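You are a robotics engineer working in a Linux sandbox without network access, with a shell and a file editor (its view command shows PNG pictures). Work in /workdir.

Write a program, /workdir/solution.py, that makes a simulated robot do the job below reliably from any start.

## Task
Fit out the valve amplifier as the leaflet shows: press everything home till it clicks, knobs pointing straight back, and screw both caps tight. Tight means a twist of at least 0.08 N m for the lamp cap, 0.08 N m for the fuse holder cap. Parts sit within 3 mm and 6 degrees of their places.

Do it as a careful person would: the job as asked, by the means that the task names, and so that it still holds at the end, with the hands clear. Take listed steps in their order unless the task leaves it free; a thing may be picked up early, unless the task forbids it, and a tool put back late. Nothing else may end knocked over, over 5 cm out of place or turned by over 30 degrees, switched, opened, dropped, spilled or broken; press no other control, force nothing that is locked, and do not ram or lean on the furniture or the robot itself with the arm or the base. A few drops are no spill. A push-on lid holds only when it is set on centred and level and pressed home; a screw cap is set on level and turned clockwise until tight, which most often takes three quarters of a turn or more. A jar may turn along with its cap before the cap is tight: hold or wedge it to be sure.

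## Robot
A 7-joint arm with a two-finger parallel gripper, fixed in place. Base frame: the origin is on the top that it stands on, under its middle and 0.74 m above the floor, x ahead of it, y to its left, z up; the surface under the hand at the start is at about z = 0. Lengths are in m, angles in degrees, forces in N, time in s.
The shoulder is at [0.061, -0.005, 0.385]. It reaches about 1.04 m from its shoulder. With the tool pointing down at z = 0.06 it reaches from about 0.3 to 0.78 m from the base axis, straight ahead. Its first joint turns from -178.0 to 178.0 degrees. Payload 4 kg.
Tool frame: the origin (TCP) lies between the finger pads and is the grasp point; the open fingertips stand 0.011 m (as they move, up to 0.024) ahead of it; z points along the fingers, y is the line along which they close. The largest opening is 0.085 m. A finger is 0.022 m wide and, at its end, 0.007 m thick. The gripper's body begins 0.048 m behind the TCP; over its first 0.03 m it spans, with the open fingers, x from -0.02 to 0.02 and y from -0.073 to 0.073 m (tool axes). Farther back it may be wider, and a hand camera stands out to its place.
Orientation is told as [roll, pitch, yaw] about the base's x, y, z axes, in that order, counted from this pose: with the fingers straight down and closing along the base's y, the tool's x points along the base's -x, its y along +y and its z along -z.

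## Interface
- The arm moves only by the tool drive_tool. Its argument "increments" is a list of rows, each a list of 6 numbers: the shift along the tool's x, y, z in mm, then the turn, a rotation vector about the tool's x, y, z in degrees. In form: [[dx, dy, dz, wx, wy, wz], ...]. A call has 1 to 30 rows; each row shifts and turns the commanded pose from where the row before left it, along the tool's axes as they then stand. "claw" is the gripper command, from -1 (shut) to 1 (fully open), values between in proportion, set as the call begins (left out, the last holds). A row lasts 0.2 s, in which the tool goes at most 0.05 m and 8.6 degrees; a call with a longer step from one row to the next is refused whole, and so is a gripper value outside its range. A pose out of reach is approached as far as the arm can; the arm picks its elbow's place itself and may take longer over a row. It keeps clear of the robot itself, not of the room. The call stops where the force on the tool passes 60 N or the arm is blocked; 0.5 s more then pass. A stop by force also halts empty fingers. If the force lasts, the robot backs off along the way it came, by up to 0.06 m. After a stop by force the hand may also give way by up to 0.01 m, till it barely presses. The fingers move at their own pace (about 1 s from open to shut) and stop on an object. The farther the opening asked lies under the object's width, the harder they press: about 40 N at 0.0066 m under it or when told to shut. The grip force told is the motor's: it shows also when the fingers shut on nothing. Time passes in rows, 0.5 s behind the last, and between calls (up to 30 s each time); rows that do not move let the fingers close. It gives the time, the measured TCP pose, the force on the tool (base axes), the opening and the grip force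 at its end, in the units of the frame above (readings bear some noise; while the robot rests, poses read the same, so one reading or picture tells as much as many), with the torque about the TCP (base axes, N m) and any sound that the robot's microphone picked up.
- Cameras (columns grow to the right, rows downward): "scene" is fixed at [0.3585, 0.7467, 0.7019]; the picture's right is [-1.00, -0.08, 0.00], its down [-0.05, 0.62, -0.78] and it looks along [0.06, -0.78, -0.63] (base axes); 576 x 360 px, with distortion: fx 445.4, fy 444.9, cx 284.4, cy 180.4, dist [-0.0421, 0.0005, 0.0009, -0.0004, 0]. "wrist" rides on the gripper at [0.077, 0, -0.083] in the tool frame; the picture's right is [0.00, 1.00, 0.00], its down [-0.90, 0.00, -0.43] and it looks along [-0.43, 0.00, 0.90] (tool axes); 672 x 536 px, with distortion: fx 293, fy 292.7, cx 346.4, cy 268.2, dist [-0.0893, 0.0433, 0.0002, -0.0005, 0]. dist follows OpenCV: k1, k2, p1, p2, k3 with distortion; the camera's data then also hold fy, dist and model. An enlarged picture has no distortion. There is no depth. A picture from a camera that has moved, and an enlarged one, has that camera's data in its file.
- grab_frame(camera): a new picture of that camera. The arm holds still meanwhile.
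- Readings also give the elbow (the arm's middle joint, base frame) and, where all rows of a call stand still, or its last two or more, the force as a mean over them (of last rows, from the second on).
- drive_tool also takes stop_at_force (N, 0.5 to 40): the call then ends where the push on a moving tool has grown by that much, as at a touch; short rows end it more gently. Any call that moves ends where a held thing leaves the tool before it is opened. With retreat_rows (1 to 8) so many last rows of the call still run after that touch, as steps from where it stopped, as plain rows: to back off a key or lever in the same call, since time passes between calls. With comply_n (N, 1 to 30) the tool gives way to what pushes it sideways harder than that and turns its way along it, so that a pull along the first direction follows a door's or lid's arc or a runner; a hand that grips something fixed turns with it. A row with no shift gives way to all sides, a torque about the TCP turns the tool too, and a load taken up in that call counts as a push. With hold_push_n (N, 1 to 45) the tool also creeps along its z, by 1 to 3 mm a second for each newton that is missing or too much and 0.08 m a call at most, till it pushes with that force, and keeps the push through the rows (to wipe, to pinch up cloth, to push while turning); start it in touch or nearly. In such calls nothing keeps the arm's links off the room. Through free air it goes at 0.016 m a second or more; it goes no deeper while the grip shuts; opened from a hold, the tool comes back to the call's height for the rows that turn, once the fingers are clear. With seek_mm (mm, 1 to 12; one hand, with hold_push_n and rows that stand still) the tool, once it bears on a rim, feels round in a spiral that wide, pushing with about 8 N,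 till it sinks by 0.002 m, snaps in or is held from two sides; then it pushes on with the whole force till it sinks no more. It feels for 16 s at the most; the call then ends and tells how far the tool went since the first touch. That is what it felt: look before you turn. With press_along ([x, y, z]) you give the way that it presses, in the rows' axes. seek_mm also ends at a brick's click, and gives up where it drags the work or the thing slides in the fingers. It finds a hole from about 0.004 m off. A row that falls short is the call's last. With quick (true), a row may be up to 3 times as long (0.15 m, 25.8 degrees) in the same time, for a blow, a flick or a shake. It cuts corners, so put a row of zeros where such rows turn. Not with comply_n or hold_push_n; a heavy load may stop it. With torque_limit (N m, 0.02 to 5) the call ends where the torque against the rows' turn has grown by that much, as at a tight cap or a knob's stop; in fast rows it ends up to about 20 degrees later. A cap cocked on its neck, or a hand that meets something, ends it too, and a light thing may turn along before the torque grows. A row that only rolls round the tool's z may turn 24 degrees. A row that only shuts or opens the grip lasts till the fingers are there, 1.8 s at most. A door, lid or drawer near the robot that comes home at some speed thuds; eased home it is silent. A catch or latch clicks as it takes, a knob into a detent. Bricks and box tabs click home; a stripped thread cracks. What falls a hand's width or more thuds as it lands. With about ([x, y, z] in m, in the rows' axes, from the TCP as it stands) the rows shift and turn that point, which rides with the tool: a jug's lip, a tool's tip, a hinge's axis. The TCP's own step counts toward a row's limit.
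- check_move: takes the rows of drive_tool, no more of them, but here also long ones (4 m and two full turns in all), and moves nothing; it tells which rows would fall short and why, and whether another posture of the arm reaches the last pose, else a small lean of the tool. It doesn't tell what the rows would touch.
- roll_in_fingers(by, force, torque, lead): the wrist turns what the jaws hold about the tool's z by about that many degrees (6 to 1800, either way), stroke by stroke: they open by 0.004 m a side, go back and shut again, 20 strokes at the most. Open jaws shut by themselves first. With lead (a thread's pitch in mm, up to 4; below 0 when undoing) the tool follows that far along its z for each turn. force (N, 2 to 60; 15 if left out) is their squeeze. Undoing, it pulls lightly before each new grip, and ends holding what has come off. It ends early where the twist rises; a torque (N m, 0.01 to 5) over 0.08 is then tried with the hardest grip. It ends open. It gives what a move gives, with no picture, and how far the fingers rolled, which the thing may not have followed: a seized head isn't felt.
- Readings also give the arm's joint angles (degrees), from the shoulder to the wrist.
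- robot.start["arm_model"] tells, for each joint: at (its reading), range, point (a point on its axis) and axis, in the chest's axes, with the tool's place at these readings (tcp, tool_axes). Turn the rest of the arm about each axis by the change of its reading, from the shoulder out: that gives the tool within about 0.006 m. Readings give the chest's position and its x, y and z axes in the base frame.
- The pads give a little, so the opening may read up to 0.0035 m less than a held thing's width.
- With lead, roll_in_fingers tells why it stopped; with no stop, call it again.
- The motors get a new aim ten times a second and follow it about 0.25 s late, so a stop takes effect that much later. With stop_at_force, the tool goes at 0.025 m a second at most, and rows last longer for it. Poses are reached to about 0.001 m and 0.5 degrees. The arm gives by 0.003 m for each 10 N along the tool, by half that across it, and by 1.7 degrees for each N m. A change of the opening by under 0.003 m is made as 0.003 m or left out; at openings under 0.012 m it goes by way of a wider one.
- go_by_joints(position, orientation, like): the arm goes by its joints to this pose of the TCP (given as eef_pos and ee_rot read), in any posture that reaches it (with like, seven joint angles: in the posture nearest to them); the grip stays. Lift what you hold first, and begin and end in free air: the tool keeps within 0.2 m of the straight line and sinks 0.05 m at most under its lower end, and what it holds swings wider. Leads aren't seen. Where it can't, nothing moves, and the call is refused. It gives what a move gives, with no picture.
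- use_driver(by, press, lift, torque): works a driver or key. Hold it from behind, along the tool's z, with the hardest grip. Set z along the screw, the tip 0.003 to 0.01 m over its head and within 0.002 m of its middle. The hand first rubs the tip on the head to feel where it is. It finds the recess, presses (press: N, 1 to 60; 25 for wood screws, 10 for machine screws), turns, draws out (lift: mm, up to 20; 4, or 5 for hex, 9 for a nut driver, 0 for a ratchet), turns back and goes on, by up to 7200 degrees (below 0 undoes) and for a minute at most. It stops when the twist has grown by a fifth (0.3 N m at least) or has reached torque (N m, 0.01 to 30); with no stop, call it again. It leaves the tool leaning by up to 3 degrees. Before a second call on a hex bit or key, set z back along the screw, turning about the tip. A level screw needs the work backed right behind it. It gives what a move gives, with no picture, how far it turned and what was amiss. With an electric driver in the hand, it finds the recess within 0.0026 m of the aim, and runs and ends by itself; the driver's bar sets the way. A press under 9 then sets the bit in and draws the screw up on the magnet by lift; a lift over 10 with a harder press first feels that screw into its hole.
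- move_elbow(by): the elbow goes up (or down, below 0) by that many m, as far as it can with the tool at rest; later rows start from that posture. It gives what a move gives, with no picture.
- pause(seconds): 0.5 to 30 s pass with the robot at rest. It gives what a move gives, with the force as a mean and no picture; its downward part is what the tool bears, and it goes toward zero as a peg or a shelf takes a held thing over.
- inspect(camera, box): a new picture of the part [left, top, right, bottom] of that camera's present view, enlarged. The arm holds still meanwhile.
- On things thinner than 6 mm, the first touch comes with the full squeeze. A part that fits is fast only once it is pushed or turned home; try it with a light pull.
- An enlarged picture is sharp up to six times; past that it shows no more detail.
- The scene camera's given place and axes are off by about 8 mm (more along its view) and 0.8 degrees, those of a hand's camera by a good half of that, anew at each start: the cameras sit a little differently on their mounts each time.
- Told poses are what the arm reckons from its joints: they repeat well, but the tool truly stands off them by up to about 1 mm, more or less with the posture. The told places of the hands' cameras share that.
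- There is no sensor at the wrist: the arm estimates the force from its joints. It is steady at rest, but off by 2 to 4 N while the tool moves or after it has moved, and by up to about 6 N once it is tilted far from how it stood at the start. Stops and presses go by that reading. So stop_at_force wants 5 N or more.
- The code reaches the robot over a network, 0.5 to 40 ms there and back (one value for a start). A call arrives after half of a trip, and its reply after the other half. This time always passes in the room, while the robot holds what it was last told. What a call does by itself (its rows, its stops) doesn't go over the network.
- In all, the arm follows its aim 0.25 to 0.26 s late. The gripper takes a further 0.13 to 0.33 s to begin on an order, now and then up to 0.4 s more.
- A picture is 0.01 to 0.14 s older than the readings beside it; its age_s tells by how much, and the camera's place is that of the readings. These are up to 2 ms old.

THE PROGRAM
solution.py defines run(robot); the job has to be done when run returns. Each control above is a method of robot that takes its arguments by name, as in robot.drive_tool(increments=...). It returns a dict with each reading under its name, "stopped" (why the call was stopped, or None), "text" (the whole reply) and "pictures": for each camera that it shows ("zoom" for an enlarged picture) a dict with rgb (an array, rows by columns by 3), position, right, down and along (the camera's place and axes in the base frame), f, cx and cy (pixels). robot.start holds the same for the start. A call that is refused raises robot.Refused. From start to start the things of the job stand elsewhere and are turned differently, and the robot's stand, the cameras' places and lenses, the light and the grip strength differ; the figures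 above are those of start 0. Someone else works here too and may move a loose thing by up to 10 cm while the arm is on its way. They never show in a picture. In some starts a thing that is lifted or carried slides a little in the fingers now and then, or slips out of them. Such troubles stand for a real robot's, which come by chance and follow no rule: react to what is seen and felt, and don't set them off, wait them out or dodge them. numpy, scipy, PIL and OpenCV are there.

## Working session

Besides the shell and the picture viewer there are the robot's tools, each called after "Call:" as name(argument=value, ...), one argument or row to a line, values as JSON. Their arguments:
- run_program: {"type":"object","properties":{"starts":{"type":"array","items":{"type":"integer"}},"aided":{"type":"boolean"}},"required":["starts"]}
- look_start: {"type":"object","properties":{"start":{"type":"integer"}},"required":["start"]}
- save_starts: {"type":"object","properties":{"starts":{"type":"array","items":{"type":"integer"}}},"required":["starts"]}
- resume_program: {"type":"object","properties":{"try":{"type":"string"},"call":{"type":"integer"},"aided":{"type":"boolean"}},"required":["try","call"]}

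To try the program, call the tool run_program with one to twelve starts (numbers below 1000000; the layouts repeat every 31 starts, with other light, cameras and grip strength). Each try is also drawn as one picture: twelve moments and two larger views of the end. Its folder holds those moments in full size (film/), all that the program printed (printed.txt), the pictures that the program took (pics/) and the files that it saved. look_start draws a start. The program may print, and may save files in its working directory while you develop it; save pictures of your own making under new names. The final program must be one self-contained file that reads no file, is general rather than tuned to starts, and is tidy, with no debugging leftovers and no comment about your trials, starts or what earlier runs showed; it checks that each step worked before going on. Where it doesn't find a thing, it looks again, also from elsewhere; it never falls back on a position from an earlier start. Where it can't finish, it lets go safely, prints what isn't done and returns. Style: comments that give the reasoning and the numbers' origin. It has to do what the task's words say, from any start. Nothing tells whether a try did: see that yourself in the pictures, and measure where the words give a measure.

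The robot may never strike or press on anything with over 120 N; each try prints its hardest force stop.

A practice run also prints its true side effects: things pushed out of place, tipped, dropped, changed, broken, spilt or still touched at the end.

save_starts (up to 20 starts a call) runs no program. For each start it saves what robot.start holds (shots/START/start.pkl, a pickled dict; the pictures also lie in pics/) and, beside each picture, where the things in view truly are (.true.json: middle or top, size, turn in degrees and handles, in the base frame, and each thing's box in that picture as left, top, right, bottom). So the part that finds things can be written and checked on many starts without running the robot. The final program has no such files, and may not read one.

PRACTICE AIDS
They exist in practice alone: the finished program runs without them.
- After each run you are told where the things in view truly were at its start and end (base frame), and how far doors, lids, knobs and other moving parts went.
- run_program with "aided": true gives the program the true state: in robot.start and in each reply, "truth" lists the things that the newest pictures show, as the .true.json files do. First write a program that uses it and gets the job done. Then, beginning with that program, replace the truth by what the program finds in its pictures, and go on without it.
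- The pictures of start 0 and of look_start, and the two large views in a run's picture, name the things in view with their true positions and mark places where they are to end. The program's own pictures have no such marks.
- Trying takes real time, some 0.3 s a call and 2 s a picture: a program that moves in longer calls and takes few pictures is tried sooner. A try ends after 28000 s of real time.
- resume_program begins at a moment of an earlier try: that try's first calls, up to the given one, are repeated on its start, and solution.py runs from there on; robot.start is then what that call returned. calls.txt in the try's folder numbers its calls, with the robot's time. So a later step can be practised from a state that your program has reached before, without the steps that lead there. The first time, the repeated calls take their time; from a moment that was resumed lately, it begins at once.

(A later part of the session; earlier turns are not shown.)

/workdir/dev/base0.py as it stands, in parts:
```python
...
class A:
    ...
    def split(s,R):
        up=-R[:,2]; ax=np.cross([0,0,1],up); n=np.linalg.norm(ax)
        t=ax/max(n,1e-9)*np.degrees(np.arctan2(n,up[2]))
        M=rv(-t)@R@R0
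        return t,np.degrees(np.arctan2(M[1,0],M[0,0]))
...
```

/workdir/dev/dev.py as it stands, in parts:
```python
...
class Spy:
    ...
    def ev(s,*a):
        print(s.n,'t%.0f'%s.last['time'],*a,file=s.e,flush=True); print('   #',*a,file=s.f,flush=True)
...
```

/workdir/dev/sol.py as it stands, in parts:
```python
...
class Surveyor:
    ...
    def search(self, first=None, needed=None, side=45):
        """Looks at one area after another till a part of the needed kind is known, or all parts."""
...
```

```bash
cd /workdir; python3 - <<'E'
import glob,re,collections
import numpy as np
D=collections.defaultdict(list); H=collections.defaultdict(list)
for f in sorted(glob.glob('runs/02[4679]_*/ev.txt')+glob.glob('runs/03[12]_*/ev.txt')):
    kind=None; held=None
    for l in open(f):
        m=re.search(r'== seat \d+ (.*)',l)
        if m: kind=m[1]
        m=re.search(r' held (\d+)/(\d+) d \((.*?)\) a(\S+)(.*)',l)
        if m: held=(int(m[1]),int(m[2]),m[3],m[4],'TAKEN' in m[5])
        m=re.search(r'inserted foot \((\S+) (\S+) (\S+)\) clicks (\d)',l)
        if m:
            D[kind].append((float(m[3]),int(m[4]),f.split('/')[1],m[1],m[2],held))
for k,v in D.items():
    c=[x[0] for x in v if x[1]]; n=[x for x in v if not x[1]]
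    print(k,len(v),'clicked',len(c),np.round(np.percentile(c,[0,10,50,90,100]),1) if c else '', 'unclicked',len(n),np.round(np.percentile([x[0] for x in n],[0,10,50,90,100]),1) if n else '', 'not taken',sum(1 for x in v if x[5] and not x[5][4]))
    if k in('power valve','rectifier','preamp valve','shield'):
        for x in n[:14]: print('    ',x)
E
```

```text
knob 286 clicked 274 [52.7 53.9 54.6 55.  55.4] unclicked 12 [47.1 55.2 55.9 56.3 56.4] not taken 3
fuse 45 clicked 0  unclicked 45 [55.2 56.3 57.3 59.3 61.3] not taken 0
bulb 45 clicked 0  unclicked 45 [56.  57.8 59.1 59.9 60.9] not taken 1
fuse cap 45 clicked 0  unclicked 45 [70.1 70.7 71.2 71.8 72. ] not taken 0
lamp cap 45 clicked 0  unclicked 45 [58.  60.2 61.7 62.1 62.3] not taken 0
preamp valve 135 clicked 135 [50.4 52.5 53.  53.6 55.1] unclicked 0  not taken 0
shield 133 clicked 80 [48.1 50.1 51.6 52.2 52.6] unclicked 53 [46.9 50.  52.8 53.6 54.4] not taken 0
     (52.4, 0, '024_start11', '-0.3', '-0.4', (81, 36, '-1.2 -0.2 -1.2', '0.0', True))
     (53.2, 0, '024_start12', '-1.3', '0.6', (89, 69, '-0.1 0.6 3.0', '0.9', True))
     (52.9, 0, '024_start28', '0.5', '-0.0', (90, 41, '-0.0 -0.3 -0.9', '0.4', True))
     (51.2, 0, '024_start28', '0.5', '0.8', (93, 50, '-0.3 -0.3 -1.3', '0.3', True))
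     (52.5, 0, '024_start3', '0.4', '0.6', (58, 81, '0.0 -0.0 -0.4', '0.8', True))
     (53.2, 0, '024_start7', '0.4', '-0.1', (93, 41, '-0.6 -0.5 0.2', '0.4', True))
     (54.3, 0, '024_start8', '-1.3', '1.1', (91, 54, '0.4 -0.2 0.3', '0.4', True))
     (52.7, 0, '026_start12', '-2.5', '0.6', (94, 65, '-1.1 0.6 -0.4', '0.1', True))
     (51.4, 0, '026_start15', '-0.9', '-0.1', (95, 88, '-1.3 -0.5 0.8', '0.6', True))
     (53.3, 0, '026_start18', '1.4', '-0.4', (85, 66, '0.1 -0.3 -0.7', '0.4', True))
     (53.1, 0, '026_start19', '-0.4', '-0.4', (74, 37, '-1.7 -0.8 -0.7', '0.2', True))
     (52.1, 0, '026_start20', '0.2', '-0.8', (85, 93, '-0.2 0.3 -0.3', '0.0', True))
     (50.5, 0, '026_start28', '0.3', '0.3', (88, 39, '-0.0 -0.3 -1.3', '0.5', True))
     (49.7, 0, '026_start28', '0.7', '0.9', (92, 51, '-0.1 0.1 -1.1', '0.4', True))
power valve 88 clicked 88 [51.8 53.1 53.6 53.9 54.6] unclicked 0  not taken 0
rectifier 45 clicked 44 [52.1 53.  53.7 54.1 54.3] unclicked 1 [63. 63. 63. 63. 63.] not taken 2
     (63.0, 0, '032_start133', '2.0', '-2.1', (36, 77, '0.3 2.0 1.4', '0.7', False))
```

```bash
cd /workdir; cat src/57_finding.py
```

```text
# --------------------------------------------------------------------------------------
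# Finding parts
# --------------------------------------------------------------------------------------

UPSIDE_DOWN = about(Y, 180.0)


def end_for_end(kind, pose):
    return pose @ Pose([0, 0, kind.length * MM], UPSIDE_DOWN)


def part_edges(kind, others):
    """The `edges` function of fit_edges for a part. What known things hide is worked out once.
    A picture in which the cloth hides most of the part is of no use."""
    in_view = {}

    def edges(picture, pose):
        if picture not in in_view:
            points, tangents = kind.edges(pose.local(picture.pose.pos))
            shown = in_sight([kind.opaque(pose)] + others, pose.place(points), picture.pose.pos)
            in_view[picture] = points[shown], tangents[shown]
        points, tangents = in_view[picture]
        bare = ~picture.veiled(pose.place(points))
        bare &= bare.sum() > 0.4 * len(bare)
        return points[bare], tangents[bare]
    return edges


def tint_share(pictures, kind, pose, others):
    """How far the faces that the pictures show have the kind's colours (0 to 1). Shiny faces
    mirror the bench where they are seen at a slant, so those count for little."""
    points, normals, bands = (column[::5] for column in kind.skin)
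    points, normals, bands = pose.place(points), normals @ pose.rot.T, bands[:, 0]
    found, total = np.zeros((2, len(kind.bands)))
    for picture in pictures:
        px, facing = picture.project(points), dot(normals, unit(picture.pose.pos - points))
        use = np.flatnonzero((facing > 0.2) & (bands >= 0) & picture.shows(px) & ~picture.veiled(points))
        if len(use):
            use = use[in_sight([kind.shape(pose)] + others, points[use], picture.pose.pos)]
            tints = sample(picture.tints, px[use]) / 255
            for band, (tint, _, _) in enumerate(kind.bands):
                weight = facing[use] ** 3 * (bands[use] == band)
                found[band] += weight @ tints[:, tint]
                total[band] += weight.sum()
    weight = np.sqrt(total)
    return float(np.sqrt(found / np.maximum(total, 1e-9)) @ weight / max(weight.sum(), 1e-9)) ** 2


@dataclass
class Sighting:
    part: Part
    edges: float  # the share of its edges that the pictures show
    tints: float  # the share of its faces that have the right colour

    @property
    def score(self):
        return self.edges * self.tints

    @property
    def certainty(self):
        """Edges count for more than colours, since a shield may mirror its colour away."""
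        return self.edges * max(self.tints, 0) ** 0.25

    @property
    def sure(self):
        """Whether a part is where it was expected. Fits to empty sockets reach about 0.35."""
        return self.certainty > 0.42


def fit_part(pictures, kind, pose, others, shift=2.0, rise=0.3, lean=0.5, swing=5.0):
    """Fits a part to pictures, from a pose whose place is known to about `shift` and `rise` (mm)
    and whose slope and yaw are known to about `lean` and `swing`."""
    part = Part(kind, pose)
    across = unit(np.cross(UP, pose.axis)) if part.lying else X
    axes = np.array([across * lean, UP * swing if part.lying else Y * lean])

    def moved(x):
        return pose.turned(turn(x[3:] @ axes), part.middle).shifted(x[:3] * MM)

    x, support = fit_edges(pictures, lambda x, picture: (moved(x), picture.pose), part_edges(kind, others),
                           [shift, shift, rise, 1, 1], (3 * shift, 1, 0.6, 0.6), search=True)
    return Sighting(Part(kind, moved(x)), support, tint_share(pictures, kind, moved(x), others))


def fit_either_way(pictures, kind, pose, bench, others, thorough=False):
    """Fits a part from a rough pose, with either end as its top. If thorough, one that lies is also
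    tried slid along its axis, where a fit is most easily caught, and propped up on something (mm)."""
    fits, starts = [], [(0, 0), (-4, 0), (4, 0), (0, 5), (0, 11)]
    for (slide, lift), way in itertools.product(starts if thorough and Part(kind, pose).lying else starts[:1],
                                                (pose, end_for_end(kind, pose))):
        way = way.shifted((slide * pose.axis + lift * UP) * MM)
        rough = fit_part(pictures, kind, way, [],
                         shift=2.5, rise=1 + lift / 5, lean=3 + lift / 2, swing=8).part
        if rough.lying:
            way = rough.pose if lift else bench.lay_down(kind, rough.middle, bearing(rough.pose.axis))
            fits.append(fit_part(pictures, kind, way, others, shift=1, rise=0.7, lean=3, swing=3))
            fits[-1].edges -= 0.03 * bool(lift)  # the plainer account wins a tie
        else:
            fits.append(fit_part(pictures, kind, way, others))
    return max(fits, key=lambda fit: fit.score)


def hole_shown(pictures, kind, pose, others):
    """Above 0 if the end that should have the hole looks so, below 0 if it is plain and dark."""
    radius, height = kind.hole
    rim, tangents = ring(0, 0, height, radius, kind.spacing / 2)
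    face = pose.place(ring(0, 0, height, (radius + kind.radius) / 2, kind.spacing / 2)[0])
    outward, evidence = pose.axis * (1 if height else -1), 0.0
    for picture in pictures:
        facing, px = unit(picture.pose.pos - face.mean(0)) @ outward, picture.project(face)
        shown = in_sight(others, face, picture.pose.pos) & picture.shows(px)
        if facing > 0.2 and shown.mean() > 0.4:
            dark = picture.calibration.darkness(sample(picture.rgb, px[shown])).mean()
            support = fit_edges([picture], lambda x, picture: (pose.shifted(x * MM), picture.pose),
                                lambda *_: (rim, tangents), [1, 1, 1], (3, 0.6, 0.6), search=True)[1]
            evidence += facing * shown.mean() * (0.3 - dark * (1 - support))
    return evidence


def fit_held(picture, load, grip_height, others):
    """Fits a part to a picture of it in the hand. Between the pads it can only slide, mostly
    along its axis, and swivel about the line along which they close. Its radius shows to about
    0.12 mm, which leaves the camera's distance that much in doubt."""
    pose = picture.tool @ load.pose
    closing, pivot = picture.tool.rot[:, 1], pose.place([0, 0, grip_height])
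    axes = np.array([pose.axis, np.cross(closing, pose.axis), closing])
    doubt = (Part(load.kind, pose).middle - picture.pose.pos) * 0.12 / load.kind.radius

    def state(x, picture):
        return (pose.turned(turn(x[3] * closing), pivot).shifted(x[:3] @ axes * MM),
                picture.pose.shifted(x[4] * doubt))

    x, support = fit_edges([picture], state, part_edges(load.kind, others), [3, 1, 0.25, 3, 1],
                           (8, 0.8, 0.5, 0.4), search=True)
    pose = state(x, picture)[0]
    return Sighting(Part(load.kind, pose), support, tint_share([picture], load.kind, pose, others))


def along_pointer(picture, pose):
    """A knob's pose turned so that x lies along its white line; None if none is seen.
    The line runs up the side and across the top. On the top it shows its own direction, whatever
    the error in the knob's place. But the top may be lost in glare when the line faces the camera."""
    light, eye = picture.tone().mean(-1), unit(pose.local(picture.pose.pos))

    def contrast(lines, across):
        """How much lighter it is just inside both long sides of lines 1.6 mm wide than outside."""
        points = lines[:, None] + np.array([-1.05, -0.55, 0.55, 1.05])[:, None, None] * across[:, None, None]
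        seen = sample(light, picture.project(pose.place(points * MM)))
        return np.sqrt(np.maximum(seen[:, [1, 2]] - seen[:, [0, 3]], 0)).mean(-1).prod(-1)

    def on_top(angles, asides):
        across = heading(angles + 90)
        starts = asides[:, None] * across + UP * (KNOB.length + 0.3)
        outward = np.arange(2.5, 8.3, 0.25)[:, None] * heading(angles)[:, None]
        return contrast(starts[:, None] + outward, across)

    angles, upward = bearing(eye) + np.arange(-25, 25, 0.2), np.outer(np.arange(5, 16, 0.5), UP)
    scores = contrast(10.5 * heading(angles)[:, None] + upward, heading(angles + 90))
    # Highlights on the flutes score up to 2.1, the line 2.6 or more.
    if scores.max() < 2.3 or abs(angles[scores.argmax()] - bearing(eye)) > 15 or eye[2] > 0.85:
        angles, asides = grid(np.arange(0, 360, 3), np.arange(-1.2, 1.3, 0.15))
        rough = angles[on_top(angles, asides).argmax()]
        angles, asides = grid(rough + np.arange(-12, 12.1, 0.3), np.arange(-1.6, 1.61, 0.04))
        scores = on_top(angles, asides)
        if scores.max() < 0.35 or eye[2] < 0.3:
            return None
    return pose @ Pose(rot=about(UP, angles[scores > 0.9 * scores.max()].mean()))


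def sharpest(pictures, point):
    """The pictures that show a point, the most detailed first."""
    return sorted((p for p in pictures if p.shows(p.project(point))), key=lambda p: p.pixel_size(point))


class TintMap:
    """The tints over a plan of the bench, as the mean of all pictures in which nothing known is
    in the way. A thing shows sharply only in the layer at its own height."""
    STEP = 6 * MM

    def __init__(self, pictures, plan, bench):
        self.pictures, self.plan, self.bench = pictures, plan, bench
        self.ground = bench.ground(np.dstack([plan.xy, 0 * plan.xy[..., 0]]))
        # A fixture's body hides only what is lower. All else that is known is left out altogether.
        bodies = bench.slabs()[1:]
        known = [solid.corners() for solid in bench.things() if isinstance(solid, Rod)]
        known += [leaflet_solid(bench.leaflet, 2).corners()] if bench.leaflet else []
        self.covers = []  # for each pixel, the height below which it shows nothing of use
        for picture in pictures:
            cover = np.full(picture.open.shape, -1, np.float32)
            for box in sorted(bodies, key=lambda box: box.top):
                cover[picture.covered([box.corners()], 0) > 0] = box.top
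            cover[picture.covered(known + [ROBOT_STAND[0].corners()], MM) > 0] = 1
            self.covers.append(cover)
        self.layer = functools.cache(self.layer)

    def layer(self, level):
        """Tints (0 to 1) this many steps above the ground, and how many pictures show each cell."""
        points = np.dstack([self.plan.xy, self.ground + level * self.STEP])
        total, views = 0, 0
        for picture, cover in zip(self.pictures, self.covers):
            px = picture.project(points)
            seen = picture.shows(px) & (sample(cover, px) < points[..., 2] + MM)
            total, views = total + sample(picture.tints, px) * (seen / 255)[..., None], views + seen
        return (total / np.maximum(views, min(1.5, len(self.pictures)))[..., None]).astype(np.float32), views

    def foreign(self, level, breadth):
        """Cells of the bare bench where all pictures show something unknown, at least so broad.
        Deep shade on wood looks like rust."""
        tints, views = self.layer(level)
        cells = ((tints[..., WOOD] + tints[..., RUST] < 0.2) & (views > 1)
                 & (self.ground < self.bench.level + MM))
        disc = cv2.getStructuringElement(cv2.MORPH_ELLIPSE, (int(breadth / self.plan.cell) | 1,) * 2)
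        return cv2.morphologyEx(cells.astype(np.uint8), cv2.MORPH_OPEN, disc)

    def bare(self):
        """The squares in which nothing but the bench top is seen."""
        wood = (self.layer(0)[0][..., WOOD] > 0.6) & (self.ground < self.bench.level + MM)
        squares, hits = np.unique(np.round(self.plan.xy[wood] / SQUARE), axis=0, return_counts=True)
        return set(map(tuple, squares[hits > 0.85 * (SQUARE / self.plan.cell) ** 2]))

    def mean_at(self, points, weights, tint):
        """For each cell, the weighted mean of a tint at these offsets from it."""
        half = int(np.abs(points[:, :2]).max() / self.plan.cell) + 1
        column, row = np.round(points[:, :2] / self.plan.cell).astype(int).T + half
        levels, mean = np.round(points[:, 2] / self.STEP).astype(int), 0
        for level in np.unique(levels):
            kernel = np.zeros((2 * half + 1,) * 2, np.float32)
            np.add.at(kernel, (row, column), weights * (levels == level) / weights.sum())
            mean = mean + cv2.filter2D(self.layer(level)[0][..., tint], -1, kernel,
                                       borderType=cv2.BORDER_CONSTANT)
        return mean

    def match(self, kind, pose):
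        """For each cell, how much it looks like the part in this pose: the right tints on the
        faces that look up, and no grey in a ring around them."""
        points, facing, bands = pose.place(kind.skin[0]), kind.skin[1] @ pose.rot[2], kind.skin[2][:, 0]
        uppermost = points[:, 2] > Part(kind, pose).middle[2]
        shares = [self.mean_at(points[use], facing[use] ** 2, tint)
                  for band, (tint, _, _) in enumerate(kind.bands)
                  if (use := (bands == band) & (facing > 0.5) & uppermost).any()]
        if not shares:
            return np.zeros_like(self.ground)
        rim = np.abs(facing) < 0.3
        around = (points + 4 * MM * kind.skin[1] @ pose.rot.T)[rim & uppermost | rim & Part(kind, pose).lying]
        grey_around = self.mean_at(around, np.ones(len(around)), GREY)
        return np.prod(np.abs(shares), 0) ** (1 / len(shares)) - 0.7 * grey_around

    def candidates(self, kind, most):
        """Rough poses at the likeliest places for a part: lying, upright or upside down."""
        lying = [Pose([0, 0, kind.radius * MM], about(UP, yaw) @ about(Y, 90.0))
                 @ Pose([0, 0, -kind.length / 2 * MM]) for yaw in np.arange(0, 360, 12.0)]
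        found, cluttered = [], cv2.dilate(self.foreign(1, 0.04), np.ones((7, 7)))
        for poses, count in ((lying, most), ([Pose(), end_for_end(kind, Pose())], most // 2)):
            scores = np.array([self.match(kind, pose) for pose in poses])
            best = scores.max(0) * (1 - 0.4 * cluttered)  # plugs in the cable case look like valves
            low = self.ground < self.bench.level + 0.06  # nothing gets onto a transformer
            cells = self.plan.peaks(low * scores.max(0) - 0.12, kind.radius * MM, 4 * count)
            for cell in sorted(cells, key=lambda cell: -best[cell])[:count]:
                pose = poses[scores[:, cell[0], cell[1]].argmax()]
                found.append((pose.shifted([*self.plan.xy[cell], self.ground[cell]]), best[cell]))
        return found

    def sightings(self, kind, most=5):
        """The candidates for a part after fitting them either way round, best first."""
        others, found = self.bench.things(), []
        for pose, match in self.candidates(kind, most):
            pictures = sharpest(self.pictures, Part(kind, pose).middle)[:6]
            found.append(fit_either_way(pictures, kind, pose, self.bench, others))
            found[-1].tints *= match
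        return sorted(found, key=lambda s: -s.score)


class Clutter:
    """A solid for whatever else lies about: the space that looks foreign from all sides, in three
    layers. That covers the cable case. The cloth is a heap besides, which the hand can throw over:
    in stereo it rises from 40 mm at its hem to 130 mm, at about 45 degrees."""
    LAYERS = ((1, 12 * MM), (3, 26 * MM), (5, 45 * MM))  # TintMap level, and top
    HEM, PEAK = 58 * MM, 140 * MM  # the heap's height 12 mm inside the hem, and its greatest
    BEYOND = np.array([0, 0, 0, 0.2])  # how far each layer, and the heap, may go on past the plan

    def __init__(self, tint_map):
        self.plan, self.level, layers = tint_map.plan, tint_map.bench.level, []
        for level, _ in self.LAYERS:
            layers.append(tint_map.foreign(level, 9 * MM) * (layers[-1] if layers else 1))
        patches = cv2.connectedComponents(layers[-1])[1]
        cloth = np.bincount(patches.ravel(), tint_map.layer(3)[0][..., CLOTH].ravel() - 0.4) > 0
        heap = np.zeros_like(layers[-1])
        if cloth[1:].any():  # folds hide parts of it, hence the hull; the layers tell its hem better
            cv2.fillConvexPoly(heap, cv2.convexHull(cv2.findNonZero(layers[-1] * cloth[patches])), 1)
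            heap = cv2.erode(cv2.dilate(heap, np.ones((9, 9))), np.ones((21, 21)))
        layers.append(heap)
        aside = [cv2.distanceTransform(1 - cells, cv2.DIST_L2, 5)
                 - cv2.distanceTransform(cells, cv2.DIST_L2, 5) for cells in layers]
        self.aside = np.minimum(np.dstack(aside) * np.float32(self.plan.cell), 0.3)

    def distance(self, points):
        index = self.plan.index(points)
        inside = np.clip(index, 0, self.plan.count - 1)
        beyond = norm(index - inside)[..., None] * self.plan.cell - self.BEYOND
        asides = np.maximum(sample(self.aside, inside), np.where(beyond > 0, beyond, -1))
        *layers, hem = np.moveaxis(asides, -1, 0)
        height = points[..., 2] - self.level
        heap = np.maximum(outside(hem, height - self.PEAK), (hem + height - self.HEM) / np.sqrt(2))
        return functools.reduce(np.minimum, [outside(aside, height - top)
                                             for aside, (_, top) in zip(layers, self.LAYERS)], heap)
```

```bash
cd /workdir; cat src/70_survey.py; grep -h " held" runs/02[4679]_*/ev.txt runs/03[12]_*/ev.txt | grep -v TAKEN | cut -c1-120
```

```text
# --------------------------------------------------------------------------------------
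# Surveying the bench
# --------------------------------------------------------------------------------------

CALIBRATED, FIXTURE_SEEN = 0.55, 0.42  # shares of edges that tell a true fit from a chance one
WORTH_A_LOOK = 0.04  # the score below which a rough sighting is a chance one
CLOSE_RADIUS = 0.125  # of the ball that a close-up of an area takes in: a whole tray
# Large parts are sought first, so that they are not taken for small ones.
SEARCH_ORDER = (RECTIFIER, POWER, SHIELD, PREAMP, LAMP_CAP, KNOB, FUSE_CAP, BULB, FUSE)


class Surveyor:
    """Keeps the bench's record true to what the wrist camera sees."""

    def __init__(self, mover):
        self.mover, self.arm, self.bench = mover, mover.arm, mover.bench

    def find_chassis(self):
        """Finds the chassis from high up, calibrates the camera on it, and finds the leaflet."""
        bench = self.bench
        for side in (15, 55, -25, 95, -65):
            middle = SHOULDER * [1, 1, 0] + 0.3 * heading(side)
            with contextlib.suppress(Trouble):
                self.mover.look(middle, 0.62, slanted(5, side), dips=[-12])
            overview = self.arm.picture()
            pose, support = search_fixture([overview], CHASSIS, Plan(middle, 0.45, 3 * MM), bench.level)
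            if support > FIXTURE_SEEN:
                bench.move(CHASSIS, pose)
                if pictures := self.calibrate():
                    bench.leaflet = search_leaflet([overview] + pictures, bench.row()) or bench.leaflet
                    return
        raise Trouble("the chassis was not found")

    def calibrate(self):
        """Rolling the tool shows the camera's offset across it, leaning shows the offset along it.
        Gives the pictures taken, or None if they don't agree."""
        bench, row, pictures, tools = self.bench, self.bench.row(), [], []
        for along, slant, side, roll in ((-60, 30, 180, -100), (0, 10, 0, -100), (60, 30, 0, 0),
                                         (0, 22, -90, 0), (-60, 30, 180, 100), (60, 25, 0, 100)):
            point = row.place(np.array([along, -15, CHASSIS.top]) * MM)
            sides = row.yaw + side + np.array([0, -30, 30, -60, 60])
            spins = bearing(point - SHOULDER) + 180 + roll + np.array([0, -20, 20, -40, 40])
            with contextlib.suppress(Trouble):
                self.mover.look(point, 0.28, slanted(slant, sides), spins)
                pictures.append(self.arm.picture())
                tools.append(self.arm.tool)
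        if len(pictures) < 4:
            return None
        mount_error, pose, support = calibrate(pictures, bench.poses[CHASSIS], bench.part_solids())
        if support < CALIBRATED:
            return None
        bench.move(CHASSIS, pose)
        bench.level = pose.pos[2]
        plate = np.vstack([picture.colours(CHASSIS.face(pose)) for picture in pictures])
        self.arm.align(stacked(tools), stacked([picture.told for picture in pictures]))
        self.arm.calibration.mount_error = mount_error
        self.arm.calibration.plate_rgb = tuple(np.median(plate, 0))
        return pictures

    def views(self, point, radius, distance, slant, bearings, wide=True):
        """Wide pictures and close-ups of the ball about a point, from each of the bearings."""
        wides, closes = [], []
        for side in bearings:
            try:
                self.mover.look(point, distance, slanted(slant, side + np.array([0, -20, 20])))
            except Dropped:
                raise
            except Trouble:
                continue
            wides += [self.arm.picture()] if wide else []
            closes.append(self.arm.close_up(point, radius))
        return wides, closes

    def missing(self):
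        """How many parts of each kind are not accounted for."""
        known = self.bench.parts + [self.mover.load] * bool(self.mover.load)
        return (collections.Counter(seat.kind for seat in SEATS)
                - collections.Counter(part.kind for part in known))

    def places(self):
        """Where to look for things: beside the chassis's ends, on it, and then all around it."""
        bench = self.bench
        for fixture, x in ((RACK, -0.32), (TRAY, 0.32)):
            yield bench.poses[fixture].pos if fixture in bench.poses else bench.row().place([x, 0, 0])
        around = [(way * x, y) for x, y in ((0.5, -0.1), (0.3, -0.22), (0.3, 0.25)) for way in (1, -1)]
        for x, y in [(0, 0)] + around:
            point = bench.row().place([x, y, 0])
            out = (point - SHOULDER) * [1, 1, 0]
            yield point + unit(out) * max(0, 0.25 - norm(out))  # nearer, the arm hides too much

    def search(self, first=None, needed=None, side=45):
        """Looks at one area after another till a part of the needed kind is known, or all parts."""
        areas = []
        for point in itertools.chain([] if first is None else [first], self.places()):
            if areas and (not self.missing() or self.bench.loose(needed)):
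                break
            if all(norm((point - plan.middle)[:2]) > 0.05 for _, plan in areas):
                areas += self.study(point, side)
            if RACK in self.bench.poses and TRAY in self.bench.poses:
                self.find_strays([area for area in areas if area[0]])
                areas = [([], plan) for _, plan in areas]

    def study(self, point, side):
        """Looks at an area from four sides, beginning with this one, and checks the fixtures and the
        parts that belong there. Gives a list of the areas looked at: their pictures and their plans."""
        bench = self.bench
        point = np.r_[point[:2], bench.level + 0.015]
        sides = bench.row().yaw + side + np.arange(0, 360, 90)
        wide, close = self.views(point, CLOSE_RADIUS, 0.31, 19, sides)
        plan = Plan(point, 0.26, 2 * MM)
        if len(wide) < 2:
            return []
        moved = [fixture for fixture in (CHASSIS, RACK, TRAY) if self.locate(fixture, plan, wide, close)]
        for part in [part for part in bench.parts if not part.seat]:
            pictures = sharpest(close, part.middle)
            if len(pictures) > 2 and not self.confirm(part, pictures, lean=2):
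                bench.parts.remove(part)
        for fixture in (RACK, TRAY):
            if fixture in bench.poses and norm((bench.poses[fixture].pos - point)[:2]) < 0.05:
                self.check_store(fixture, close)
        areas = [(wide + close, plan)]
        for fixture in moved:
            if norm((bench.poses[fixture].pos - point)[:2]) >= 0.05:
                areas += self.study(bench.poses[fixture].pos, side)
        return areas

    def locate(self, fixture, plan, wide, close):
        """Updates a fixture's pose if the pictures should show it. Tells whether it is newly there."""
        bench, old = self.bench, self.bench.poses.get(fixture)
        if old and norm((old.pos - plan.middle)[:2]) > 0.12 + max(fixture.size) / 2 * MM:
            return False
        others = [solid for other, pose in bench.poses.items() if other is not fixture
                  for solid in other.solids(pose)] + bench.part_solids()
        pose, support = fit_fixture(wide, fixture, old, others) if old else (None, 0)
        anew = support < FIXTURE_SEEN or face_share(wide, fixture, pose) < 0.4
        if anew:
            pose, support = search_fixture(wide, fixture, plan, bench.level, others)
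            if support < FIXTURE_SEEN:
                if fixture is CHASSIS:
                    self.find_chassis()
                return False
            if old and abs(wrap(pose.yaw - old.yaw)) > 90:  # the outline is alike both ways round
                pose = pose @ HALF_TURN
        if norm((pose.pos - plan.middle)[:2]) < 0.05:
            pose = fit_fixture(close, fixture, pose, others, shift=1)[0]
        bench.move(fixture, pose)
        return anew

    def check_store(self, fixture, pictures):
        """Looks for missing parts where they are kept. On first sight these also show which way
        round the fixture stands."""
        bench, trials = self.bench, []
        first_sight = not any(part.kind is seat.kind for part in bench.parts
                              for seat in STORES if seat.fixture is fixture)
        for pose in [bench.poses[fixture], bench.poses[fixture] @ HALF_TURN][:1 + first_sight]:
            bench.poses[fixture] = pose
            seats = [seat for seat in STORES
                     if seat.fixture is fixture and self.missing()[seat.kind] and bench.vacant(seat)]
            # Parts lean a little in their holes, the slimmer the more.
            trials.append((pose, [fit_part(pictures, seat.kind, bench.place(seat, seat.home), bench.things(),
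                                           lean=0.3 + (seat.mouth - seat.home) / seat.kind.radius)
                                  for seat in seats]))
        bench.poses[fixture], sightings = max(trials, key=lambda trial: sum(s.score for s in trial[1]))
        for sighting in sorted(sightings, key=lambda s: -s.certainty):
            # Fits to empty places in a store stay under 0.15, those to parts in them reach 0.4.
            if sighting.certainty > 0.28 and self.missing()[sighting.part.kind]:
                bench.parts.append(sighting.part)
                self.read_pointer(sighting.part, pictures)

    def find_strays(self, areas):
        """Finds missing parts anywhere in the areas, then notes what else lies there."""
        bench = self.bench
        for kind in SEARCH_ORDER:
            if not self.missing()[kind]:
                continue
            sightings = [s for area in areas for s in TintMap(*area, bench).sightings(kind)]
            for sighting in sorted(sightings, key=lambda s: -s.score)[:self.missing()[kind] + 2]:
                taken = distance_to(bench.part_solids(), sighting.part.middle) < 0
                if self.missing()[kind] and sighting.score > WORTH_A_LOOK and not taken:
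                    self.examine(sighting.part)
        for pictures, plan in areas:
            tint_map = TintMap(pictures, plan, bench)
            bench.clutter = [old for old in bench.clutter if norm(old.plan.middle - plan.middle) > 0.1]
            bench.clutter.append(Clutter(tint_map))
            bench.bare |= tint_map.bare()

    def close_views(self, part):
        """Close-ups of a part toward both its ends and from its side, or else from higher up,
        till three show it clear of the cloth."""
        along = bearing(part.pose.axis) if part.lying else self.bench.row().yaw
        pictures, hull = [], part.pose.place(part.kind.hull)
        for slant, side in ((35, 0), (35, 90), (35, 180), (35, 270), (16, 290), (16, 160), (16, 70), (16, 0)):
            if sum(picture.veiled(hull).mean() < 0.3 for picture in pictures) < 3:
                pictures += self.views(part.middle, 0.02 + part.kind.length / 2 * MM, 0.29 - slant * MM,
                                       slant, [along + side], wide=False)[1]
        return pictures

    def examine(self, part):
        """Takes close looks at what may be a part, and notes it if it is one."""
        pictures, others, sighting = self.close_views(part), self.bench.things(), Sighting(part, 0, 0)
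        for _ in range(2):  # from a poor start, the fit needs a second round
            if sighting.certainty < 0.6:
                sighting = fit_either_way(pictures, part.kind, sighting.part.pose, self.bench, others,
                                          thorough=True)
        if sighting.certainty > 0.46 and len(pictures) > 1:  # a plug in the cable case reaches 0.42
            part = sighting.part
            if part.kind.hole:
                part.pose = max(part.pose, end_for_end(part.kind, part.pose),
                                key=lambda pose: hole_shown(pictures, part.kind, pose, others))
            self.bench.parts.append(part)
            self.read_pointer(part, pictures)

    def check_seat(self, seat):
        """Notes a part that has got into its seat unseen, as by slipping out of the fingers there."""
        bench = self.bench
        pictures = self.close_views(Part(seat.kind, bench.place(seat, seat.snug)))
        sighting = max((fit_part(pictures, seat.kind, bench.place(seat, height), bench.things(), 1, 1.5, 2)
                        for height in np.arange(seat.home, seat.snug + 8, 3)), key=lambda s: s.score)
        if sighting.sure:
            sighting.part.seat = seat
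            bench.parts.append(sighting.part)
            self.read_pointer(sighting.part, pictures)

    def confirm(self, part, pictures, **spreads):
        """Whether the pictures show a known part about where it should be; refines its pose if so."""
        sighting = fit_part(pictures, part.kind, part.pose, self.bench.things(part), **spreads)
        if sighting.sure:
            part.pose = sighting.part.pose
            self.read_pointer(part, pictures)
        return sighting.sure

    def glance(self, part, **spreads):
        """The same from where the hand is or, if something stands in the way, from where nothing does.
        A part that isn't seen from several sides either is struck from the record."""
        points = part.pose.place(part.kind.hull)
        points, others = points[points[:, 2] > part.middle[2]], self.bench.things(part)
        if in_sight(others, points, self.arm.camera.pos).mean() < 0.6:
            ways = np.vstack([slanted(slant, range(0, 360, 30)) for slant in (10, 25)])
            shares = np.array([in_sight(others, points, part.middle + 0.25 * way).mean() for way in ways])
            self.mover.look(part.middle, 0.25, ways[shares > shares.max() - 0.1], dips=[-14])
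        picture = self.arm.close_up(part.middle, 0.015 + part.kind.length / 2 * MM)
        if not (self.confirm(part, [picture], **spreads)
                or self.confirm(part, self.close_views(part), shift=3, rise=1, lean=3, swing=8)):
            self.bench.parts.remove(part)
            raise Trouble(f"the {part.kind.name} is not where it should be", part.middle)

    @staticmethod
    def read_pointer(part, pictures):
        if part.kind is KNOB:
            poses = (along_pointer(picture, part.pose) for picture in sharpest(pictures, part.top))
            part.pose = next(filter(None, poses), part.pose)


233 t332 TROUBLE the knob cannot be put there as it is held
456 t673 STOP stopped in row 2: it sank and bears again, or is held from two sides; the commanded pose is now the measur
647 t996 STOP stopped in row 2: it sank and bears again, or is held from two sides; the commanded pose is now the measur
219 t340 STOP stopped in row 2: it sank and bears again, or is held from two sides; the commanded pose is now the measur
333 t501  held 50/2 d (-0.1 3.2 0.4) a0.2   
760 t1197 STOP stopped in row 2: it sank and bears again, or is held from two sides; the commanded pose is now the measu
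818 t1307 STOP stopped in row 2: it sank and bears again, or is held from two sides; the commanded pose is now the measu
685 t1096 STOP stopped in row 2: it sank and bears again, or is held from two sides; the commanded pose is now the measu
623 t875 STOP stopped in row 2: it sank and bears again, or is held from two sides; the commanded pose is now the measur
850 t1260 STOP stopped in row 2: it sank and bears again, or is held from two sides; the commanded pose is now the measu
355 t532 STOP stopped in row 2: it sank and bears again, or is held from two sides; the commanded pose is now the measur
430 t668 STOP stopped in row 2: it sank and bears again, or is held from two sides; the commanded pose is now the measur
637 t1020 STOP stopped in row 2: it sank and bears again, or is held from two sides; the commanded pose is now the measu
698 t1120 STOP stopped in row 2: it sank and bears again, or is held from two sides; the commanded pose is now the measu
454 t704 STOP stopped in row 2: it sank and bears again, or is held from two sides; the commanded pose is now the measur
682 t1078 STOP stopped in row 2: it sank and bears again, or is held from two sides; the commanded pose is now the measu
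592 t892 STOP stopped in row 2: it sank and bears again, or is held from two sides; the commanded pose is now the measur
621 t948 STOP stopped in row 2: it sank and bears again, or is held from two sides; the commanded pose is now the measur
134 t227 STOP stopped in row 2: it sank and bears again, or is held from two sides; the commanded pose is now the measur
151 t251 STOP stopped in row 19: the held thing left the tool; the commanded pose is now the measured one
267 t418 STOP stopped in row 2: it sank and bears again, or is held from two sides; the commanded pose is now the measur
110 t188 STOP stopped in row 2: it sank and bears again, or is held from two sides; the commanded pose is now the measur
179 t281 STOP stopped in row 2: it sank and bears again, or is held from two sides; the commanded pose is now the measur
718 t1146 STOP stopped in row 2: it sank and bears again, or is held from two sides; the commanded pose is now the measu
180 t294 STOP stopped in row 2: it sank and bears again, or is held from two sides; the commanded pose is now the measur
653 t1035 STOP stopped in row 2: it sank and bears again, or is held from two sides; the commanded pose is now the measu
722 t1185 STOP stopped in row 2: it sank and bears again, or is held from two sides; the commanded pose is now the measu
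133 t233 STOP stopped in row 2: it sank and bears again, or is held from two sides; the commanded pose is now the measur
606 t956 STOP stopped in row 2: it sank and bears again, or is held from two sides; the commanded pose is now the measur
253 t436 STOP stopped in row 2: it sank and bears again, or is held from two sides; the commanded pose is now the measur
96 t169 STOP stopped in row 19: the held thing left the tool; the commanded pose is now the measured one
736 t1139 STOP stopped in row 2: it sank and bears again, or is held from two sides; the commanded pose is now the measu
190 t332 STOP stopped in row 2: it sank and bears again, or is held from two sides; the commanded pose is now the measur
646 t998 STOP stopped in row 2: it sank and bears again, or is held from two sides; the commanded pose is now the measur
660 t1063 STOP stopped in row 2: it sank and bears again, or is held from two sides; the commanded pose is now the measu
158 t267 STOP stopped in row 2: it sank and bears again, or is held from two sides; the commanded pose is now the measur
233 t356 STOP stopped in row 2: it sank and bears again, or is held from two sides; the commanded pose is now the measur
649 t1026 STOP stopped in row 2: it sank and bears again, or is held from two sides; the commanded pose is now the measu
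129 t220 STOP stopped in row 2: it sank and bears again, or is held from two sides; the commanded pose is now the measur
189 t315 STOP stopped in row 2: it sank and bears again, or is held from two sides; the commanded pose is now the measur
348 t531 STOP stopped in row 2: it sank and bears again, or is held from two sides; the commanded pose is now the measur
625 t983 STOP stopped in row 2: it sank and bears again, or is held from two sides; the commanded pose is now the measur
229 t392  held 29/33 d (-5.2 2.7 -4.9) a1.4 spin0.4  
233 t402 STOP stopped in row 2: it sank and bears again, or is held from two sides; the commanded pose is now the measur
235 t404  held 26/38 d (-5.4 3.2 -5.5) a1.4 spin-1.6  
344 t568 STOP stopped in row 2: it sank and bears again, or is held from two sides; the commanded pose is now the measur
346 t570  held 39/48 d (-5.1 2.2 -6.7) a1.9 spin3.4  
350 t584 STOP stopped in row 2: it sank and bears again, or is held from two sides; the commanded pose is now the measur
352 t585  held 33/66 d (-5.1 2.6 -6.5) a0.1 spin-3.2  
452 t727 STOP stopped in row 2: it sank and bears again, or is held from two sides; the commanded pose is now the measur
454 t729  held 34/63 d (-6.5 -2.9 -5.9) a0.6 spin0.5  
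458 t748 STOP stopped in row 2: it sank and bears again, or is held from two sides; the commanded pose is now the measur
216 t365 STOP stopped in row 2: it sank and bears again, or is held from two sides; the commanded pose is now the measur
439 t711 STOP stopped in row 2: it sank and bears again, or is held from two sides; the commanded pose is now the measur
110 t186 STOP stopped in row 2: it sank and bears again, or is held from two sides; the commanded pose is now the measur
134 t218 STOP stopped in row 2: it sank and bears again, or is held from two sides; the commanded pose is now the measur
161 t257 STOP stopped in row 2: it sank and bears again, or is held from two sides; the commanded pose is now the measur
332 t476 STOP stopped in row 2: it sank and bears again, or is held from two sides; the commanded pose is now the measur
431 t660 STOP stopped in row 2: it sank and bears again, or is held from two sides; the commanded pose is now the measur
624 t990 STOP stopped in row 2: it sank and bears again, or is held from two sides; the commanded pose is now the measur
243 t357 STOP stopped in row 2: it sank and bears again, or is held from two sides; the commanded pose is now the measur
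342 t491 STOP stopped in row 2: it sank and bears again, or is held from two sides; the commanded pose is now the measur
745 t1150 STOP stopped in row 2: it sank and bears again, or is held from two sides; the commanded pose is now the measu
139 t243 STOP stopped in row 2: it sank and bears again, or is held from two sides; the commanded pose is now the measur
701 t1153 STOP stopped in row 2: it sank and bears again, or is held from two sides; the commanded pose is now the measu
610 t950 STOP stopped in row 2: it sank and bears again, or is held from two sides; the commanded pose is now the measur
193 t303 STOP stopped in row 17: the held thing left the tool; the commanded pose is now the measured one
250 t397 STOP stopped in row 2: it sank and bears again, or is held from two sides; the commanded pose is now the measur
276 t432 STOP stopped in row 2: it sank and bears again, or is held from two sides; the commanded pose is now the measur
689 t1077 STOP stopped in row 2: it sank and bears again, or is held from two sides; the commanded pose is now the measu
464 t745 STOP stopped in row 2: it sank and bears again, or is held from two sides; the commanded pose is now the measur
139 t245 STOP stopped in row 2: it sank and bears again, or is held from two sides; the commanded pose is now the measur
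405 t644 STOP stopped in row 15: the held thing left the tool; the commanded pose is now the measured one
452 t730 STOP stopped in row 15: the held thing left the tool; the commanded pose is now the measured one
148 t275 STOP stopped in row 2: it sank and bears again, or is held from two sides; the commanded pose is now the measur
783 t1321 STOP stopped in row 2: it sank and bears again, or is held from two sides; the commanded pose is now the measu
831 t1419 STOP stopped in row 2: it sank and bears again, or is held from two sides; the commanded pose is now the measu
394 t613  held 97/2 d (-0.4 0.7 0.1) a1.7   
792 t1295 STOP stopped in row 14: the held thing left the tool; the commanded pose is now the measured one
856 t1398 STOP stopped in row 2: it sank and bears again, or is held from two sides; the commanded pose is now the measu
911 t1494 STOP stopped in row 2: it sank and bears again, or is held from two sides; the commanded pose is now the measu
380 t558 STOP stopped in row 2: it sank and bears again, or is held from two sides; the commanded pose is now the measur
683 t1042 STOP stopped in row 2: it sank and bears again, or is held from two sides; the commanded pose is now the measu
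167 t257 STOP stopped in row 2: it sank and bears again, or is held from two sides; the commanded pose is now the measur
238 t402 STOP stopped in row 2: it sank and bears again, or is held from two sides; the commanded pose is now the measur
415 t685 STOP stopped in row 2: it sank and bears again, or is held from two sides; the commanded pose is now the measur
642 t1059 STOP stopped in row 2: it sank and bears again, or is held from two sides; the commanded pose is now the measu
791 t1280  held 36/77 d (0.3 2.0 1.4) a0.7   
927 t1542  held 42/78 d (0.0 1.0 0.8) a0.1   
426 t664 STOP stopped in row 2: it sank and bears again, or is held from two sides; the commanded pose is now the measur
649 t1019 STOP stopped in row 2: it sank and bears again, or is held from two sides; the commanded pose is now the measu
329 t498 STOP stopped in row 2: it sank and bears again, or is held from two sides; the commanded pose is now the measur
425 t665 STOP stopped in row 2: it sank and bears again, or is held from two sides; the commanded pose is now the measur
408 t604 STOP stopped in row 2: it sank and bears again, or is held from two sides; the commanded pose is now the measur
```

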